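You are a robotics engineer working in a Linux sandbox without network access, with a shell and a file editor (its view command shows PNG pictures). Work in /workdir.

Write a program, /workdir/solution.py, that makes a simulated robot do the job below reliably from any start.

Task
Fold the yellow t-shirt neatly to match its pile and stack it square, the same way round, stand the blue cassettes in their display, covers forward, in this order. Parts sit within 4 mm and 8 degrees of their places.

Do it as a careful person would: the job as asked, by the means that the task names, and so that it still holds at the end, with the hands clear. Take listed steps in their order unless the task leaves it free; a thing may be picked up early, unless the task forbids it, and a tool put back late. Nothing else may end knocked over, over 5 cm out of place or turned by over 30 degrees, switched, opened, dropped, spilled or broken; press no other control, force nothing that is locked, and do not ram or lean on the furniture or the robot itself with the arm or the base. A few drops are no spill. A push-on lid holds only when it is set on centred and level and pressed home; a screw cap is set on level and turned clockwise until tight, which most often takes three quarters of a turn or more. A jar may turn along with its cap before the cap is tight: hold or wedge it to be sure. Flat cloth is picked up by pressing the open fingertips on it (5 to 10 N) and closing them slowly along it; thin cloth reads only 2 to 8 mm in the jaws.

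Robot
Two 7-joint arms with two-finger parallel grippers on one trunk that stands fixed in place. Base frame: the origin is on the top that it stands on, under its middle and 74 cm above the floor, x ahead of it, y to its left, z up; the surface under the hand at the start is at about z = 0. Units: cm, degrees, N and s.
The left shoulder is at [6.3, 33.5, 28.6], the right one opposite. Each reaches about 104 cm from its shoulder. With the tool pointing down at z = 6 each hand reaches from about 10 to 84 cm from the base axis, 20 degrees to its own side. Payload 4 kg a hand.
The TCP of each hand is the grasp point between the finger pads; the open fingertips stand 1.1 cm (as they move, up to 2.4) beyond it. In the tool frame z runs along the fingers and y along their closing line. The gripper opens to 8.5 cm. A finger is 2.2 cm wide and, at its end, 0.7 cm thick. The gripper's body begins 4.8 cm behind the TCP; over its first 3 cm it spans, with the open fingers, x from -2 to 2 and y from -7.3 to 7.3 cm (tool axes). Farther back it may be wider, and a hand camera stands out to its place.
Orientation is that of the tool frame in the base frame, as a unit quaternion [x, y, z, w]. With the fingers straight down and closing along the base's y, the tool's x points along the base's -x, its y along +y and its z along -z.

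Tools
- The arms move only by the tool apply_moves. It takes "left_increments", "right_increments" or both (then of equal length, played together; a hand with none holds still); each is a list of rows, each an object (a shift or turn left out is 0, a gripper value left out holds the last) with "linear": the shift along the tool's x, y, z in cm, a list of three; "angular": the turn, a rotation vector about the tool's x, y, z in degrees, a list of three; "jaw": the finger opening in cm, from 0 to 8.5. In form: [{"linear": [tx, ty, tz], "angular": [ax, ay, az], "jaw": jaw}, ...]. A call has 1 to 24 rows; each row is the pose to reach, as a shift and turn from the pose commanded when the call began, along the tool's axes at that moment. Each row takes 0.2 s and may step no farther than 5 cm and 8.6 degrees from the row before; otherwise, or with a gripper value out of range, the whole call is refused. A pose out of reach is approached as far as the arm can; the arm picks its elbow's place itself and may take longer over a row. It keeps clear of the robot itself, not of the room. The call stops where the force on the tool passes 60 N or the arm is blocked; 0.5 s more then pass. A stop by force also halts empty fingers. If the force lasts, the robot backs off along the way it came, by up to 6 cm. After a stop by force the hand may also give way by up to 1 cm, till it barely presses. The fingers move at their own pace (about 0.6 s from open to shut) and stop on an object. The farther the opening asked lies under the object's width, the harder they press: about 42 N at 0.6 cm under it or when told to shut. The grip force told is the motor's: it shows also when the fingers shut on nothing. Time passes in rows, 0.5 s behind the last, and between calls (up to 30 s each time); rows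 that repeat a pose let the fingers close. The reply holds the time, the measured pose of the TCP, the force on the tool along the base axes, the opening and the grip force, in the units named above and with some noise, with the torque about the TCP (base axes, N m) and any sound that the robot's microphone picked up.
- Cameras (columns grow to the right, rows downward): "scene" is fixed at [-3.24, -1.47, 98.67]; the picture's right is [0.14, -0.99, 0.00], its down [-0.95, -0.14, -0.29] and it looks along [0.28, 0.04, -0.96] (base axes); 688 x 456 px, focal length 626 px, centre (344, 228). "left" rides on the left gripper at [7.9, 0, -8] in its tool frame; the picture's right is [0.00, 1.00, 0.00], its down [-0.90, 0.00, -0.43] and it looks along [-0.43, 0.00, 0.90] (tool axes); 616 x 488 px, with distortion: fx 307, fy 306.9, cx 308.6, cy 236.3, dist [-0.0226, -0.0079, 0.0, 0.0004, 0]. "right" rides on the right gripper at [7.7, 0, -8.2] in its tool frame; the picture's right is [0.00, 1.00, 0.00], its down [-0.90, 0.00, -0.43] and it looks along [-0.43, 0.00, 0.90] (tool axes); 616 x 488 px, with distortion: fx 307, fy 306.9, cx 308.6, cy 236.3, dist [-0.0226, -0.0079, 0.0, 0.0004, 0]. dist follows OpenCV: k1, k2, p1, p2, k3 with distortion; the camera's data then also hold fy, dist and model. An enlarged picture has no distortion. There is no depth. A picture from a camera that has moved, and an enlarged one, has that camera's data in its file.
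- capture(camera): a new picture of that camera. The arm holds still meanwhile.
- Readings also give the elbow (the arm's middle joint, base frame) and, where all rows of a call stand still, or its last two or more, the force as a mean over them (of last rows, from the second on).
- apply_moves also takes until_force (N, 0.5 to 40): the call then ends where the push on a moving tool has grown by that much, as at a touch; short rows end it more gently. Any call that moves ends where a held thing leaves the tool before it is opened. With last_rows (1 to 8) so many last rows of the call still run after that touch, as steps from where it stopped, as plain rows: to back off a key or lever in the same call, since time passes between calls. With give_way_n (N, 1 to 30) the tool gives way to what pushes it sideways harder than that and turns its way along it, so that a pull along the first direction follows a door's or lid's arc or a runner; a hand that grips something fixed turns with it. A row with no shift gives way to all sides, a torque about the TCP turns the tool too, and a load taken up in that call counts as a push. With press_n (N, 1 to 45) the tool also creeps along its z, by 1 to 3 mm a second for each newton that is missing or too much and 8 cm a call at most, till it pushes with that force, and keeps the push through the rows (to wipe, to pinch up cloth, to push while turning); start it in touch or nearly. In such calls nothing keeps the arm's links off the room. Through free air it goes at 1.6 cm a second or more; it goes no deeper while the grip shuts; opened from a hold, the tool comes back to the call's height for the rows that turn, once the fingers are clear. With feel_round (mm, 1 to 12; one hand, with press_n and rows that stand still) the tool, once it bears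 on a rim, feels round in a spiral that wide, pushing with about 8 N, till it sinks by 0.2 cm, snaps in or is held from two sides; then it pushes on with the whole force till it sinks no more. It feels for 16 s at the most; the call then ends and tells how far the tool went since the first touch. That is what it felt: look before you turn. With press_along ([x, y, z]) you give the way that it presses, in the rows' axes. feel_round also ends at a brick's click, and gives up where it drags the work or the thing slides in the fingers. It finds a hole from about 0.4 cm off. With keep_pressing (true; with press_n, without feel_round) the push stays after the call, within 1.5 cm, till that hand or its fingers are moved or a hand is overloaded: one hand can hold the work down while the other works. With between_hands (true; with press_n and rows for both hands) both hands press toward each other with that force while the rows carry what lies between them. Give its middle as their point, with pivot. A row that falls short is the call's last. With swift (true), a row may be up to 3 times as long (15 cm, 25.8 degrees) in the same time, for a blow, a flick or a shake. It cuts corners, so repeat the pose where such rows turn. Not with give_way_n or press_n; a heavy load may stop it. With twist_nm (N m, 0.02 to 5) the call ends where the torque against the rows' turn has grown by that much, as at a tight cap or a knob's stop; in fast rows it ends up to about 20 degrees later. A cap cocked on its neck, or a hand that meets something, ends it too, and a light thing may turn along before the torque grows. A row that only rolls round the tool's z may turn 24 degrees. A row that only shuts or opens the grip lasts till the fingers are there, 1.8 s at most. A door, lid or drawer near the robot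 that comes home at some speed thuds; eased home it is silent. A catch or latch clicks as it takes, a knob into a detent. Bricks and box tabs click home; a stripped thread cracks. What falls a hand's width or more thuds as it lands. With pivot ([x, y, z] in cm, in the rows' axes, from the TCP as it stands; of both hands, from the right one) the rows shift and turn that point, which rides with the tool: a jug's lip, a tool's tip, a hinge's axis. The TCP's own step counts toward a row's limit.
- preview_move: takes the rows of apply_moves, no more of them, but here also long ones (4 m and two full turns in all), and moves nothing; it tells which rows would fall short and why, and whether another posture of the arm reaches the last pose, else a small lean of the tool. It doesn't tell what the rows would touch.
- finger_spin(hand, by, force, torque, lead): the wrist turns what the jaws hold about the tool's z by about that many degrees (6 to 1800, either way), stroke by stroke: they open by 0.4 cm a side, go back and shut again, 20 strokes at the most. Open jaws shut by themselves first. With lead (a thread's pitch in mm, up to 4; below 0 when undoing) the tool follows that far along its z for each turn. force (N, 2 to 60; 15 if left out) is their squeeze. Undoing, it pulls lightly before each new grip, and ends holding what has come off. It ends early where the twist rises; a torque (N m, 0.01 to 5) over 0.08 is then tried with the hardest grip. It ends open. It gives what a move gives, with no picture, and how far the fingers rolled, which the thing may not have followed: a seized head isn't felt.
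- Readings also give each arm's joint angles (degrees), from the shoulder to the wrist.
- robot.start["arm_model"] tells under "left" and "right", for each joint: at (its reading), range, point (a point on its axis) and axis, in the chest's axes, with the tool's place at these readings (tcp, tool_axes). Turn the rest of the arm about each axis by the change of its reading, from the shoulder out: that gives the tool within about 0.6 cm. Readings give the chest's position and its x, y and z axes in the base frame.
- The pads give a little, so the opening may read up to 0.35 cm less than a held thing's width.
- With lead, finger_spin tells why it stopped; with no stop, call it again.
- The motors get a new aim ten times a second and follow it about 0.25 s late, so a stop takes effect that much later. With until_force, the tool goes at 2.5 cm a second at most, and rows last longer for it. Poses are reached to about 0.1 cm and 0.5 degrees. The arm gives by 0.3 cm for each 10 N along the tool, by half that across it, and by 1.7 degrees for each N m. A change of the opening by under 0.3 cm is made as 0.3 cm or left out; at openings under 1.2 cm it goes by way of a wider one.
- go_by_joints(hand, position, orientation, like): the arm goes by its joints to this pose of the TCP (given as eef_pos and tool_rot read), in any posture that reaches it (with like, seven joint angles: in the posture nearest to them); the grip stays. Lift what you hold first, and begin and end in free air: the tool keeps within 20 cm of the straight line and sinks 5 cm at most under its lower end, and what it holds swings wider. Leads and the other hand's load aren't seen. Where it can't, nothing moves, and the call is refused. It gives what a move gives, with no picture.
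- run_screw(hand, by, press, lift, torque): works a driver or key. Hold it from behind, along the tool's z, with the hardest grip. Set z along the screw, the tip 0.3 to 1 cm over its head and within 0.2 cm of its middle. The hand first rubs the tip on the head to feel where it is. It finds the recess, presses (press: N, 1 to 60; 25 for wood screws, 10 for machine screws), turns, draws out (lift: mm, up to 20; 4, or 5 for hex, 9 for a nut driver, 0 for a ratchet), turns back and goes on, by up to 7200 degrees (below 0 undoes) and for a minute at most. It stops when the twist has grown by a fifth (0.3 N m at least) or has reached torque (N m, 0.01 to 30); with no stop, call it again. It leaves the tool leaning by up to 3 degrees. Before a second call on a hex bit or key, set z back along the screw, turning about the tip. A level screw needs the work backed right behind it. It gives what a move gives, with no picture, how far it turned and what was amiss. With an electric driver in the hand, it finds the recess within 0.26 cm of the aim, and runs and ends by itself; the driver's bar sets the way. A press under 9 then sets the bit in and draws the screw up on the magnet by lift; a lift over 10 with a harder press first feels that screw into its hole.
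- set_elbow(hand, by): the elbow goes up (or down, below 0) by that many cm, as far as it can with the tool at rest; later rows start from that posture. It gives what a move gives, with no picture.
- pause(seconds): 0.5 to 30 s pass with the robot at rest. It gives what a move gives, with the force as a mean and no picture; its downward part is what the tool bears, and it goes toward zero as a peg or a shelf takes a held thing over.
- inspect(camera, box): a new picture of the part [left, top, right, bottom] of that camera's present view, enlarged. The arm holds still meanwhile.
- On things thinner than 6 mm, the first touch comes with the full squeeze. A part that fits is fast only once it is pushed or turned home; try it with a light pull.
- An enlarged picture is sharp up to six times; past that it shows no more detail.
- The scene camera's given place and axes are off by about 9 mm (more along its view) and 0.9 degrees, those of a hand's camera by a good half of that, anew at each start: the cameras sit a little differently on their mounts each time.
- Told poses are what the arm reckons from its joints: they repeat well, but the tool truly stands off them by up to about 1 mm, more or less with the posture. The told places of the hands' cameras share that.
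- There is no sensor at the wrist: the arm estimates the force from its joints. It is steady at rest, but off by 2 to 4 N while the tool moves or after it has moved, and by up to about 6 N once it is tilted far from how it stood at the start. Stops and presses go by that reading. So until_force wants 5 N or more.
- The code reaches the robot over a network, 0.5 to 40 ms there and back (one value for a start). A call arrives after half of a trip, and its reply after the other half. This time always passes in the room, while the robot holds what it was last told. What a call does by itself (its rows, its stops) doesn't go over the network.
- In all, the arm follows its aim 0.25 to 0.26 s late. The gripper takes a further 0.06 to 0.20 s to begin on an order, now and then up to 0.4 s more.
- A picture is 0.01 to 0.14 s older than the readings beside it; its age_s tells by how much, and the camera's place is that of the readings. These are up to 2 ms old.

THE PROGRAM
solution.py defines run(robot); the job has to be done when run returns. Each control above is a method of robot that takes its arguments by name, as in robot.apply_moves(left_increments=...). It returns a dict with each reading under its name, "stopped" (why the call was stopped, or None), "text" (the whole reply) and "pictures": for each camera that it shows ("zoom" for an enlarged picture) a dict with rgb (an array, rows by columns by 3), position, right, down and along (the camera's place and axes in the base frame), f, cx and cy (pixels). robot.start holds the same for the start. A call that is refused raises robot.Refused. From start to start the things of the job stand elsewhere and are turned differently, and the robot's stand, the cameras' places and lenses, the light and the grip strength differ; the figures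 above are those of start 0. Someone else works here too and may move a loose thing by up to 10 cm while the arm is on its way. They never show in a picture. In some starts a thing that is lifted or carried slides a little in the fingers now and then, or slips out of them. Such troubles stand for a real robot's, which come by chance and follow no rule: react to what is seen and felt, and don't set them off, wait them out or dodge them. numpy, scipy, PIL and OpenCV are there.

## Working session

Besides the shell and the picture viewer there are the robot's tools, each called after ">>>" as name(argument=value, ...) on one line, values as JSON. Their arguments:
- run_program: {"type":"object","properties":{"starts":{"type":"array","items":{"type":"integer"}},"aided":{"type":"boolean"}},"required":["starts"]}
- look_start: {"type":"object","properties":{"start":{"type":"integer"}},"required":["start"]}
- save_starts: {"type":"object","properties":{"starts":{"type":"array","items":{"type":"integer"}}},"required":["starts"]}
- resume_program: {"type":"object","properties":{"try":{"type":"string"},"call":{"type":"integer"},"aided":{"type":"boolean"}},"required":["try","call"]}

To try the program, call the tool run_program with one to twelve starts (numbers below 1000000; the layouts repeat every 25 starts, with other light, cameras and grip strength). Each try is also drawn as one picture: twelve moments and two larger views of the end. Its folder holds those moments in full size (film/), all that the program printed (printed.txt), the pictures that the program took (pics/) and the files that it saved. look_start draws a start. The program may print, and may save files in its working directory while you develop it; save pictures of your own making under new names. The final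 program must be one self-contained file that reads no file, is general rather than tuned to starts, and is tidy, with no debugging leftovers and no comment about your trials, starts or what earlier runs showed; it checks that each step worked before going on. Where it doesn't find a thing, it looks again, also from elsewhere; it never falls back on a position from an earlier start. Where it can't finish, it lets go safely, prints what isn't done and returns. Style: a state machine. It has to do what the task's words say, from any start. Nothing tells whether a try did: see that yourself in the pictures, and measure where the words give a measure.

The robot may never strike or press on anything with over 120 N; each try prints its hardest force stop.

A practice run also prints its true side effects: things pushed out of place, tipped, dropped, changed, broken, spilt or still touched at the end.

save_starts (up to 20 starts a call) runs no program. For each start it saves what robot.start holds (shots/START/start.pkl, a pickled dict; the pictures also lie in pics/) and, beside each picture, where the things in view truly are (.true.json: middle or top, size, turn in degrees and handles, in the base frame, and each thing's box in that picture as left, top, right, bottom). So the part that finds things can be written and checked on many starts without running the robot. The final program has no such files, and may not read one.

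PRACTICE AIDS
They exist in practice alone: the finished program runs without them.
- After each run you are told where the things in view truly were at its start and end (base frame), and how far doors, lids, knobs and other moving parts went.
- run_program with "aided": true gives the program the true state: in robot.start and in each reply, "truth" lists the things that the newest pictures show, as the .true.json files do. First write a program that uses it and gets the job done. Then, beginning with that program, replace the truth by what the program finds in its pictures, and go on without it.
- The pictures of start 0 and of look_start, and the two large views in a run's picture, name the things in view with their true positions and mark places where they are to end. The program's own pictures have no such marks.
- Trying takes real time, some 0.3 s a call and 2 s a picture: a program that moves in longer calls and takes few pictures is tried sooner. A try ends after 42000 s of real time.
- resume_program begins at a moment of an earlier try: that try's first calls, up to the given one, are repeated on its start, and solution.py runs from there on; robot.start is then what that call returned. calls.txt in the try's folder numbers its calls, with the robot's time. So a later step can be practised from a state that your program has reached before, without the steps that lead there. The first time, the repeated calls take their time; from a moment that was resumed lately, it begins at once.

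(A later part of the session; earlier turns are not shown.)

```bash
cd /workdir; ls dev; cat dev/build.sh; wc -l dev/core.py dev/cam.py dev/tape.py dev/cloth.py dev/job0.py dev/job1.py dev/job2.py
```

```text
build.sh
cam.py
cam_old.py
cloth.py
cloth_017.py
cloth_020.py
cloth_021.py
core.py
dbg.py
e1.py
e2.py
e3.py
e4.py
e5.py
e6.py
e7.py
hems.pkl
job0.py
job0_017.py
job0_020.py
job0_021.py
job1.py
job1_017.py
job1_020.py
job1_021.py
job2.py
job2_021.py
kin.py
last.sh
lib0.py
lib1.py
lib2.py
load.txt
m0.png
m12.png
m24.png
mkvar.py
mm.py
mock.py
montage.py
mounts.pkl
mounts2.pkl
mounts3.pkl
old017.py
piles.pkl
prim.py
see0.py
sheet.py
spreads.pkl
surveys.pkl
t1.py
t10.py
t11.py
t12.py
t13.py
t14.py
t15.py
t16.py
t17.py
t2.py
t20.py
t21.py
t22.py
t23.py
t24.py
t25.py
t26.py
t27.py
t28.py
t29.py
t3.py
t30.py
t31.py
t32.py
t33.py
t34.py
t35.py
t36.py
t37.py
t38.py
t39.py
t5.py
t6.py
t7.py
t8.py
t9.py
tape.py
tape_021.py
v.png
v0.png
v1.png
var.py
vo.py
vs.py
cd /workdir/dev; cat core.py cam.py tape.py cloth.py job0.py job1.py job2.py ${1:-dbg.py} > ../solution.py; python3 -c "import ast;ast.parse(open(\"/workdir/solution.py\").read())"
  225 dev/core.py
  160 dev/cam.py
  210 dev/tape.py
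  174 dev/cloth.py
  135 dev/job0.py
  321 dev/job1.py
  237 dev/job2.py
 1462 total
```

```bash
cd /workdir/dev; cat core.py; cat job0.py
```

```text
import contextlib
import itertools
import math
from collections import Counter, namedtuple

import cv2
import numpy as np
from scipy.optimize import least_squares
from scipy.spatial.transform import Rotation

HANDS = ("left", "right")
SHOULDER = {"left": np.array([6.0, 33.0, 28.6]), "right": np.array([6.0, -33.0, 28.6])}
UPPER_ARM, FOREARM, WRIST_TO_TIP = 42.1, 31.4, 33.4
TIP = 2.4                       # shut fingertips beyond the TCP
TOOL_DOWN = np.diag([1.0, -1.0, -1.0])
CAMERA = np.array([7.9, 0, 10.4])       # the left hand's camera in the frame of the fingertips
FREE_VIEW = 8                   # the middle of its view above the fingers lies so many degrees behind their line


def unit(angle):
    return np.array([math.cos(math.radians(angle)), math.sin(math.radians(angle))])


def heading(v):
    return math.degrees(math.atan2(v[1], v[0]))


def nearest_turn(angle, to, period=360):
    return to + (angle - to + period / 2) % period - period / 2


def norm(v):
    return float(np.linalg.norm(v))


def frame(place, yaw=0.0, pitch=0.0, roll=0.0):
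    """A 4 x 4 pose: turned about z, then about its own y, then about its own x."""
    matrix = np.eye(4)
    matrix[:3, :3] = Rotation.from_euler("ZYX", [yaw, pitch, roll], degrees=True).as_matrix()
    matrix[:3, 3] = place
    return matrix


def shifted(change):
    """The 4 x 4 pose of a shift and a rotation vector."""
    matrix = np.eye(4)
    matrix[:3, :3] = Rotation.from_rotvec(change[3:], degrees=True).as_matrix()
    matrix[:3, 3] = change[:3]
    return matrix


def difference(a, b):
    """The shift and the rotation vector that lead from frame a to frame b, in a's axes."""
    matrix = np.linalg.inv(a) @ b
    return np.concatenate([matrix[:3, 3], Rotation.from_matrix(matrix[:3, :3]).as_rotvec(degrees=True)])


def pose(xy, z, cam, lean=(0, 0)):
    """A hand pose: the place of the shut fingertips, the heading of the camera's side of the
    hand, and the way in which the fingers lean from straight down (degrees, along x and y)."""
    return np.array([xy[0], xy[1], z, cam, lean[0], lean[1]], float)


def tool_frames(poses):
    """The TCP positions and tool axes of an array of hand poses."""
    poses = np.atleast_2d(poses)
    zero = np.zeros(len(poses))
    lean = Rotation.from_rotvec(np.column_stack([poses[:, 5], -poses[:, 4], zero]), degrees=True)
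    spin = Rotation.from_rotvec(np.column_stack([zero, zero, poses[:, 3]]), degrees=True)
    axes = (lean * spin).as_matrix() @ TOOL_DOWN
    return poses[:, :3] - TIP * axes[:, :, 2], axes


def hand_frame(hand_pose):
    """A hand pose as a frame at the fingertips: x toward the camera's side, z up the fingers."""
    matrix = frame(hand_pose[:3])
    matrix[:3, :3] = tool_frames(hand_pose)[1][0] @ TOOL_DOWN
    return matrix


def frame_pose(matrix, cam):
    """The hand pose of such a frame, with the heading nearest to `cam`."""
    along = -matrix[:3, 2]
    lean = along[:2] / max(norm(along[:2]), 1e-9) * math.degrees(math.acos(np.clip(-along[2], -1, 1)))
    upright = Rotation.from_rotvec([-lean[1], lean[0], 0], degrees=True).as_matrix() @ matrix[:3, :3]
    return pose(matrix[:2, 3], matrix[2, 3], nearest_turn(heading(upright[:, 0]), cam), lean)


def up(hand_pose, by):
    return hand_pose + [0, 0, by, 0, 0, 0]


def back(hand_pose, by):
    """The pose drawn back along the fingers."""
    return frame_pose(hand_frame(hand_pose) @ frame([0, 0, by]), hand_pose[3])


def sight(point, distance, cam, slant=0):
    """The hand pose whose camera has the point in the middle of its free view, looking down with that slant."""
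    hand_pose = pose((0, 0), 0, cam, (FREE_VIEW + slant) * unit(cam))
    line = np.append(math.sin(math.radians(slant)) * unit(cam), -math.cos(math.radians(slant)))
    hand_pose[:3] = point - distance * line - hand_frame(hand_pose)[:3, :3] @ CAMERA
    return hand_pose


def azimuth(hand, xy):
    return heading(np.asarray(xy[:2]) - SHOULDER[hand][:2])


def in_reach(hand, tips, leans):
    """Whether the elbow and the wrist stay well inside their ranges, with the elbow up."""
    angle = np.radians(np.linalg.norm(leans, axis=-1, keepdims=True))
    along = np.concatenate([np.radians(leans) * np.sinc(angle / np.pi), -np.cos(angle)], axis=-1)
    wrist = tips - WRIST_TO_TIP * along - SHOULDER[hand]
    span = np.linalg.norm(wrist, axis=-1)
    flat = np.linalg.norm(wrist[..., :2], axis=-1)
    bend = np.arccos(np.clip((span ** 2 + FOREARM ** 2 - UPPER_ARM ** 2) / (2 * span * FOREARM), -1, 1))
    slope = np.arctan2(wrist[..., 2], flat) - bend
    forearm = np.concatenate([wrist[..., :2] * (np.cos(slope) / flat)[..., None], np.sin(slope)[..., None]], axis=-1)
    return (span > 26.3) & (span < 71.5) & (flat > 16) & ((forearm * along).sum(-1) > math.cos(math.radians(108)))


def leaned(hand, poses, way=None):
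    """The poses, leaned as little as the arm needs: toward or from its base, or along `way`."""
    poses = np.array(np.atleast_2d(poses))
    if way is None:
        way = poses[:, :2] - SHOULDER[hand][:2]
        way = way / np.linalg.norm(way, axis=1, keepdims=True)
    amounts = np.array(sorted(range(-60, 61), key=abs), float)
    leans = poses[:, None, 4:] + amounts[None, :, None] * np.atleast_2d(way)[:, None, :]
    first = in_reach(hand, poses[:, None, :3], leans).argmax(axis=1)
    poses[:, 4:] = leans[np.arange(len(poses)), first]
    return poses


class Arms:
    """Moves the two hands along paths of poses given in the base frame."""

    def __init__(self, robot):
        self.robot = robot
        self.reading = dict(robot.start)
        self.at = {}
        for hand in HANDS:
            self.at[hand] = pose((0, 0), 0, azimuth(hand, self.reading[hand + "_eef_pos"]))
            self.at[hand] = self.measured(hand)

    def measured(self, hand):
        matrix = frame(self.reading[hand + "_eef_pos"])
        matrix[:3, :3] = Rotation.from_quat(self.reading[hand + "_tool_rot"]).as_matrix() @ TOOL_DOWN
        return frame_pose(matrix @ frame([0, 0, -TIP]), self.at[hand][3])

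    def width(self, hand):
        return self.reading[hand + "_grip_width"]

    def play(self, rows, **options):
        """Plays rows of (pose, jaw) for one hand or both. False if the move ended early."""
        count = max(len(r) for r in rows.values())
        rows = {h: r + [(r[-1][0], None)] * (count - len(r)) for h, r in rows.items()}
        first = 0
        while first < count:
            last = first + 1
            while last < min(count, first + 24) and all(abs(r[last][0][3] - self.at[h][3]) < 150 for h, r in rows.items()):
                last += 1
            increments = {}
            for hand, r in rows.items():
                tcps, axes = tool_frames([self.at[hand]] + [p for p, _ in r[first:last]])
                shifts = (tcps[1:] - tcps[0]) @ axes[0]
                turns = Rotation.from_matrix(axes[0].T @ axes[1:]).as_rotvec(degrees=True)
                increments[hand + "_increments"] = [
                    dict(linear=s.tolist(), angular=t.tolist(), **({} if jaw is None else {"jaw": float(jaw)}))
                    for s, t, (_, jaw) in zip(shifts, turns, r[first:last])]
            self.reading.update(self.robot.apply_moves(**increments, **options))
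            early = bool(self.reading["stopped"])
            for hand, r in rows.items():
                self.at[hand] = r[last - 1][0].copy()
                now = self.measured(hand)
                off, turned = norm(now[:3] - self.at[hand][:3]), norm(now[3:] - self.at[hand][3:])
                if early or "press_n" in options or off > 0.35 or turned > 2:
                    self.at[hand] = now
                early = early or ("press_n" not in options and (off > 1.5 or turned > 6))
            if early:
                return False
            first = last
        return True

    def rows(self, paths, step=4.7, start=None):
        """Cuts the straight legs through the waypoints into rows that the hands play together."""
        legs = max(len(p) for p in paths.values())
        steps = np.broadcast_to(step, legs)
        share = np.linspace(0, 1, 13)[1:, None]
        dense, cost = {}, 0
        for hand, path in paths.items():
            points = [(start or self.at)[hand]] + list(path) + [path[-1]] * (legs - len(path))
            line = np.vstack([a + (b - a) * share for a, b in zip(points, points[1:])])
            dense[hand] = np.vstack([points[0], leaned(hand, line)])
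            tcps, axes = tool_frames(dense[hand])
            shift = np.linalg.norm(np.diff(tcps, axis=0), axis=1) / np.repeat(steps, len(share))
            turn = np.degrees(Rotation.from_matrix(axes[:-1].transpose(0, 2, 1) @ axes[1:]).magnitude()) / 8.2
            cost = np.maximum(cost, np.maximum(shift, turn))
        total = np.concatenate([[0], np.cumsum(cost + 1e-6)])
        marks = np.linspace(0, total[-1], max(1, math.ceil(total[-1])) + 1)[1:]
        return {hand: [(np.array([np.interp(m, total, column) for column in line.T]), None) for m in marks]
                for hand, line in dense.items()}

    def go(self, paths, step=4.7, jaw=None, **options):
        rows = self.rows(paths, step)
        return self.play({h: [(p, jaw) for p, _ in r] for h, r in rows.items()}, **options)

    def repost(self, hand, goal):
        """Goes to the pose by the joints, ending with the elbow up."""
        goal = leaned(hand, goal)[0]
        tcp, axes = tool_frames(goal)
        turn = azimuth(hand, goal)
        side = -1 if hand == "left" else 1
        self.reading.update(self.robot.go_by_joints(
            hand=hand, position=tcp[0].tolist(), orientation=Rotation.from_matrix(axes[0]).as_quat().tolist(),
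            like=[side * turn, 20, 0, 100, 0, 60, side * (goal[3] - turn)]))
        self.at[hand] = goal
        self.at[hand] = self.measured(hand)

    def picture(self, mount):
        """A new picture from the left hand's camera."""
        reply = self.robot.capture(camera="left")
        self.reading.update(reply)
        return Picture(reply["pictures"]["left"], mount)


# ---------------------------------------------------------------- the job

class Trouble(Exception):
    """A step did not work; the state machine lets go and looks again."""


MOST_VISITS = 24                # to one state, before the job is given up
ASIDE = {"left": pose((26, 56), 36, 0), "right": pose((40, -52), 28, -30)}      # while the other hand works alone
FREE_SPOTS = [(37, 1), (37, 7), (37, 13)]       # bare table beside the display
TIPPING = frame([38, 8, 0], 90)                 # where a fallen cassette is tipped upright
FALLEN_VIEWS = [(-180, 27), (-90, 30), (-90, 0), (0, 22)]
CALIBRATION_VIEWS = [(0, 23, -180, 15), (-6, 24, -200, 0), (-7, 24, -90, 0), (0, 22, -90, 25), (9, 23, -90, 0), (4, 21, -30, 0)]
WAITING = pose((30, -20), 24, 60)       # the right hand while the left one looks at the shirt
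SHIRT_VIEWS = [((37, 16, 0), 52, 0, 2), ((16, 16, 0), 55, 0, -20), ((48, 16, 0), 50, 0, 12)]
PILE_VIEWS = [(29, 55), (40, 55), (18, 55), (29, 42)]
HOLDING = {"left": pose((40, 36), 45, -20), "right": pose((42, 8), 45, -35)}        # with the shirt hanging from it
TABLE_MAP = (29, 16, 0.4), (34, 56)
WORK_AREA = (29.5, 17, 0.4), (19.5, 24)         # where both hands can pinch cloth
SPREAD = frame([12, 11.5, 0], 10)               # the spread shirt
STRIP = frame([30.5, 37, 0], -90)               # the shirt while its sides are folded
FOLDED_WIDTH, FOLDED_LENGTH = 17.5, 22.2        # between the folds; a packet settles a little larger
LAST_X = 49.3                   # the farthest that fingers can press on the table
STAND_VIEWS = [(30, -19), (30, -4), (30, -34), (14, -19), (44, -19), (37, 10)]


class Job:
    """The state machine. Each state is a method that returns the next state, or None at the end."""

    def __init__(self, robot):
        self.robot, self.arms = robot, Arms(robot)
        self.mount, self.worker = np.eye(4), "left"
        self.stand, self.filled, self.seated = frame([22, -20, 0]), [], set()
        self.cassette = self.held = self.fallen = self.place = None
        self.pile = self.cloth = self.panel = self.face = None
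        self.ends, self.diagonal, self.by_cuffs = [], False, False
        self.pictures, self.spreadings, self.survey = [], 0, self.survey_pile
        self.free_spots, self.blocked = itertools.cycle(FREE_SPOTS), 0
        self.visits = Counter()
        self.undone = ["the t-shirt is not stacked", "the cassettes are not all in the display"]
        self.recovery = self.prepare

    def run(self):
        state = self.prepare
        while state and self.visits[state.__name__] < MOST_VISITS:
            self.visits[state.__name__] += 1
            note('STATE', state.__name__)
            try:
                state = state()
            except (Trouble, self.robot.Refused) as trouble:
                print(f"{state.__name__}: {trouble}")
                note('TROUBLE', trouble)
                state = self.recovery
        for step in [self.recovery] * bool(state) + [self.clear_hands]:
            with contextlib.suppress(Trouble, self.robot.Refused):
                step()
        print("Not done: " + "; ".join(self.undone) if self.undone else "Done.")

    # ---- shared steps

    def move(self, paths, step=4.7, **options):
        if not self.arms.go(paths, step, **options):
            raise Trouble(self.arms.reading["stopped"] or "a hand fell short of its goal")

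    def use(self, hand):
        """Makes this the working hand, once the other one is out of its way."""
        if hand != self.worker:
            self.reach(up(self.at(), max(0, 22 - self.at()[2])), ASIDE[self.worker])
            self.worker = hand

    def at(self):
        return self.arms.at[self.worker]

    def hand(self):
        return hand_frame(self.arms.measured(self.worker))

    def reach(self, *path, **options):
        self.move({self.worker: list(path)}, **options)

    def touch(self, goal, force=6, step=0.5):
        """Moves the working hand toward the goal till it touches something. True if it did."""
        return not self.arms.go({self.worker: [goal]}, step, until_force=force)

    def jaw(self, opening):
        self.arms.play({self.worker: [(self.at(), opening)] * 2})
        return self.arms.width(self.worker)

    def travel(self, goal, height, **options):
        """Takes the working hand to the goal, crossing over at `height` or above."""
        self.reach(up(self.at(), max(0, height - self.at()[2])), up(goal, max(0, height - goal[2])), goal, **options)

    def look(self, point, distance, cam, slant=0):
        self.use("left")
        if self.at()[2] < 14:
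            self.reach(up(self.at(), 16 - self.at()[2]))
        self.arms.go({"left": [sight(np.array(point, float), distance, cam, slant)]}, jaw=8.5)
        return self.arms.picture(self.mount)

    # ---- getting ready

    def square_up(self):
        """Brings both arms into the posture with the elbow up."""
        waiting = [("right", ASIDE["right"]), ("left", pose((30, 10), 32, -30))]
        for hand, goal in waiting:
            try:
                self.arms.repost(hand, goal)
            except self.robot.Refused:
                if len(waiting) < 4:
                    waiting.append((hand, goal))

    def prepare(self):
        self.square_up()
        self.calibrate()
        self.recovery = self.let_go
        return self.survey_pile

    def calibrate(self):
        """Finds the stand, and from views of it from several sides how the left camera truly sits."""
        samples = edge_samples(stand_lines([]))
        for x, y in STAND_VIEWS:
            picture = self.look((x, y, 6), 34, -90)
            first = find_stand(picture, [], (-1.5, 0, 1.5))
            if first is None:
                continue
            views = [(picture, samples, first)]
            for aside, distance, cam, slant in CALIBRATION_VIEWS:
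                picture = self.look((*first[:2, 3] + aside * unit(cam + 90), 5.5), distance, cam, slant)
                views.append((picture, samples, find_stand(picture, [], (-1.5, 0, 1.5))))
            views = [view for view in views if view[2] is not None]
            stand, mount, met = fit_edges(views, levelled(first), [2, 2, 0, 0, 0, 3], np.ones(6))
            note('calibrated', len(views), met, difference(np.eye(4), mount), difference(np.eye(4), stand))
            if len(views) > 3 and met > 0.75:
                self.stand, self.mount = stand, mount
                return
```

```bash
cd /workdir/dev; cat job2.py
```

```text
    # ---- the cassettes

    def see_stand(self, picture):
        """Follows the stand in this picture, with the cassettes in it. False if it is not where it was."""
        clear = picture.clear
        for k in self.filled:
            place = self.stand @ seat(k)
            faces = picture.covered(place, CASSETTE_CORNERS) > picture.covered(place, CASSETTE_CORNERS[1::2] * [1.1, 1.5, 1])
            picture.clear = picture.clear & ~faces
        empty = [line for line in stand_lines(self.filled) if line in stand_lines([])]
        stand, met = fit(picture, edge_samples(empty or stand_lines(self.filled)), self.stand,
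                         [0.5, 0.5, 0.02, 0, 0, 1], (5, 3, 2, 2))
        picture.clear = clear
        note('stand', round(met, 2), difference(self.stand, stand))
        if met > 0.7:
            self.stand = levelled(stand)
        return met > 0.7

    def locate_stand(self):
        """Looks for the stand, first where it was. Returns the picture that shows it."""
        for x, y in [self.stand[:2, 3] + 3 * self.stand[:2, 0]] + STAND_VIEWS:
            picture = self.look((x, y, 8), 32, -90)
            if self.see_stand(picture):
                return picture
            for filled in [self.filled] + [list(range(count)) for count in range(5)]:
                stand = find_stand(picture, filled)
                if stand is not None:
                    self.stand = levelled(stand)
                    return picture
        raise Trouble("the display is not to be seen")

    def survey_cassettes(self):
        """Sees which pockets are filled and where the other cassettes are, and picks the next one."""
        picture = self.locate_stand()
        places = [self.stand @ seat(k) for k in range(len(POCKETS))]
        labels = [search(picture, LABEL_LINES, [up_by @ place for up_by in (np.eye(4), frame([0, 0, POCKET_DEPTH]))],
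                         (0.5, 0.7), 0.1)[0] for place in places]
        self.filled = [k for k, (score, _) in enumerate(labels) if score > 0.65]
        self.seated &= set(self.filled)
        loose = [facing(picture, labels[k][1]) for k in self.filled if k not in self.seated]
        if len(self.filled) == len(POCKETS) and not loose:
            self.undone.pop()
            return None
        self.pictures = []
        for view in [None] + STAND_VIEWS:
            if not loose:
                picture = picture if view is None else self.look((*view, 8), 32, -90)
                self.pictures.append(picture)
                loose = [cassette for cassette in find_spines(picture, [places[k] for k in self.filled])
                         if (abs(difference(self.stand, cassette)[:2]) > STAND_HALF).any()]
        note('survey', self.filled, [difference(np.eye(4), c)[[0, 1, 2, 5]] for c in loose])
        if not loose:
            return self.seek_fallen
        self.cassette = max(loose, key=lambda c: c[1, 3] + 20 * min(
            [4] + [norm(c[:3, 3] - other[:3, 3]) for other in loose if other is not c]))
        return self.take_cassette

    def top(self):
        """The height of the highest thing in the stand."""
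        return max([POCKETS[-1][1]] + [seat(k)[2, 3] + CASSETTE_HALF[2] for k in self.filled])

    def take_cassette(self):
        """Grips the cassette by its faces from above, once a close look shows it still there."""
        for _ in range(4):
            self.travel(back(spine_grip(self.cassette), GRIP_DEPTH + 3.5), self.top() + 3, jaw=3.4)
            cassette = near_spine(self.arms.picture(self.mount), self.cassette, (1.5, 1.2, 1.0), (np.eye(4), TURNED))
            if cassette is None:
                raise Trouble("the cassette is no longer there")
            moved, self.cassette = abs(difference(self.cassette, cassette)), cassette
            if (moved < [0.7, 0.5, 1.5, 5, 5, 3]).all():
                break
        else:
            raise Trouble("the cassette's place is unclear")
        for k in self.filled:
            if stands_in(self.stand @ seat(k), cassette):
                self.seated.add(k)
                return self.survey_cassettes
        self.filled = [k for k in self.filled if norm(difference(self.stand @ seat(k), cassette)[:2]) > 1.5]
        self.reach(back(spine_grip(cassette), GRIP_DEPTH + 1), jaw=2.6)
        if self.touch(spine_grip(cassette), 8):
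            self.reach(back(self.at(), 5))
            self.blocked += 1
            self.place = cassette[:2, 3]
            return self.drag_cassette if self.blocked % 2 == 0 and gap(self.stand, self.place).any() else self.survey_cassettes
        if abs(self.jaw(1.2) - 2 * CASSETTE_HALF[1]) > 0.3:
            raise Trouble("the fingers did not shut on the cassette")
        self.held = in_jaws(np.linalg.inv(self.hand()) @ cassette)
        return self.insert_cassette

    def see_held(self):
        """Measures how the cassette sits in the fingers. Returns the picture, with the cassette masked."""
        picture, hand = self.arms.picture(self.mount), self.hand()
        cassette = near_spine(picture, hand @ in_jaws(self.held) @ frame([0, 0, -0.5]), (1.8, 0.4, 1.25))
        if cassette is None or self.arms.width("left") < 1.4:
            raise Trouble("the cassette is not rightly in the fingers")
        self.held = np.linalg.inv(hand) @ cassette
        note('held', difference(np.eye(4), self.held))
        picture.clear = picture.clear & (1 - picture.covered(cassette, CASSETTE_CORNERS * [1.03, 1.15, 1]))
        return picture

    def carrying(self, cassette):
        """The hand pose that brings the held cassette to this frame."""
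        return frame_pose(cassette @ np.linalg.inv(self.held), LEFT_AZIMUTH)

    def insert_cassette(self):
        """Carries the cassette to the first empty pocket, sights both there, and works it in till it stands."""
        if self.held[0, 0] < 0:
            return self.put_down
        pocket = min(set(range(len(POCKETS))) - set(self.filled))
        for side in (-1) ** np.arange(pocket, pocket + 3):
            clearance = self.top() + 1.2 + CASSETTE_HALF[2] - seat(pocket)[2, 3]
            beside = self.carrying(self.stand @ frame([-4.2 if pocket < 2 else 4.2, 0, clearance]) @ seat(pocket))
            self.travel(beside, beside[2])
            picture = self.see_held()
            if not self.see_stand(picture) or not pocket_empty(picture, self.stand, pocket):
                raise Trouble("the empty pocket is not where it was")
            place = self.stand @ seat(pocket)
            self.travel(up(self.carrying(place), POCKET_DEPTH + 1.2), beside[2])
            self.see_held()
            way = [self.carrying(place @ step) for step in entry(side)]
            self.reach(way[0])
            if self.arms.play({"left": [(step, None) for step in way[1:]]}, until_force=16):
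                self.touch(up(way[-1], -1.1), step=0.4)
            self.see_held()
            note('down', difference(place, self.hand() @ self.held))
            if stands_in(place, self.hand() @ self.held):
                self.filled.append(pocket)
                self.seated.add(pocket)
                self.release()
                return self.survey_cassettes
        raise Trouble("the cassette does not go into its pocket")

    def release(self):
        self.held = None
        self.jaw(np.clip(self.arms.width(self.worker) + 1.1, 2.8, 8.5))
        self.reach(back(self.at(), 5))

    def put_down(self):
        """Sets down a cassette that is still held, an upright one on the bare table to be gripped anew."""
        holding = self.arms.width(self.worker) > 1.4 and self.arms.reading[self.worker + "_finger_force"] > 5
        upright = holding and self.held is not None
        if upright:
            self.cassette = frame([*next(self.free_spots), CASSETTE_HALF[2]])
            self.travel(up(self.carrying(self.cassette), 2.5), self.top() + 7)
        if holding:
            self.touch(up(self.at(), -self.at()[2]))
        self.release()
        return self.take_cassette if upright else self.survey_cassettes

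    # ---- fallen cassettes

    def without_stand(self, pictures):
        for picture in pictures:
            tops = [(seat(k) @ [*corner, 1])[:3] for k in self.filled for corner in CASSETTE_CORNERS]
            picture.clear &= 1 - picture.covered(self.stand, np.array(STAND_CORNERS + tops) * 1.04)
        return pictures

    def seek_fallen(self):
        self.place = dark_patch(self.without_stand(self.pictures), *FALL_AREA)
        note('patch', self.place)
        if self.place is None:
            raise Trouble("a cassette is not to be seen")
        return self.survey_fallen

    def survey_fallen(self):
        """Sees from several sides how a fallen cassette lies, and picks the step that brings it nearer to standing."""
        pictures = self.without_stand([self.look((*self.place, 3), 30, cam, slant) for cam, slant in FALLEN_VIEWS])
        self.fallen = find_fallen(pictures, self.place)
        if self.fallen is None:
            self.place = dark_patch(pictures, (*self.place, 2), (6, 6))
            return self.survey_cassettes if self.place is None else self.drag_cassette
        box, half = self.fallen
        self.place = box[:2, 3]
        if half == ON_EDGE and face_shade(pictures, box, half, (0, 0, 1)) > LABEL_SHADE:
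            self.cassette = box
            return self.take_cassette
        off = abs(difference(TIPPING, box))
        return self.tip_fallen if off[:2].max() < 6 and off[5] < 15 else self.fetch_fallen

    def shift_fallen(self, grip, goal, height):
        """Takes the fallen cassette with the hand at `grip` in its frame, and sets it down at the goal.
        False if the fingers do not get round it."""
        box, half = self.fallen
        start, end = (frame_pose(place @ grip, azimuth(self.worker, place[:2, 3])) for place in (box, goal))
        self.travel(back(start, 4.5), self.top() + 3, jaw=min(8.5, 2 * half[1] + 2))
        short = self.touch(start, 8) and norm(self.at()[:3] - start[:3]) + 0.01
        if 0 < short < 1:
            self.reach(back(self.at(), 0.7))
        if short >= 1 or abs(self.jaw(2 * half[1] - 0.5) - 2 * half[1]) > 0.35:
            self.release()
            return False
        self.travel(up(end, 1.5), height)
        if not self.touch(up(end, -1.5)):
            raise Trouble("the cassette does not meet the table")
        self.release()
        self.place = goal[:2, 3]
        return True

    def fetch_fallen(self):
        """Brings the cassette to the bare table as it lies, with the hand that reaches all round the display."""
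        box, half = self.fallen
        grips = [frame([0, 0, half[2] - 2.3], yaw) for yaw in (0, 180)]
        grips = [grip for grip in grips if all(gap(self.stand, box @ grip @ [*point, 1]).any() for point in HAND_OUTLINE)]
        grip = max(grips, key=lambda grip: (box @ grip)[0, 0], default=None)
        self.use("right")
        if grip is not None and self.shift_fallen(grip, TIPPING @ frame([0, 0, half[2]]), self.top() + 2 * half[2]):
            return self.survey_fallen
        return self.drag_cassette

    def tip_fallen(self):
        """Tips the cassette by a quarter turn: onto its end with the spine toward the hand, or from there upright."""
        half = self.fallen.half
        grip = frame([half[0] - 2.6, 0, max(half[2] - 2.6, -0.4)], 180, -45)
        self.shift_fallen(grip, TIPPING @ frame([0, 0, half[0]], 0 if half == ON_EDGE else 90, -90), 12)
        return self.survey_fallen

    def drag_cassette(self):
        """Draws a cassette that cannot be gripped away from the stand or its neighbours, with the fingertips on top of it."""
        way = gap(self.stand, self.place)
        way = 4.5 * (way / norm(way) if 0 < norm(way) < 8 else unit(90))
        self.use("right")
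        self.travel(pose(self.place, 13, nearest_turn(heading(way), 15)), self.top() + 3, jaw=0)
        if self.touch(up(self.at(), -11.4)):
            self.arms.go({"right": [self.at() + [*way, 0, 0, 0, 0]]}, 0.6, press_n=7)
            self.place = self.place + way
        return self.survey_fallen

    def clear_hands(self):
        """Opens both hands and takes them up and away from the things."""
        for hand, rest in (("right", ASIDE["right"]), ("left", pose((34, 10), 30, -30))):
            at = self.arms.at[hand]
            self.arms.go({hand: [up(at, max(0, 22 - at[2])), rest]}, jaw=4)


def run(robot):
    Job(robot).run()
```

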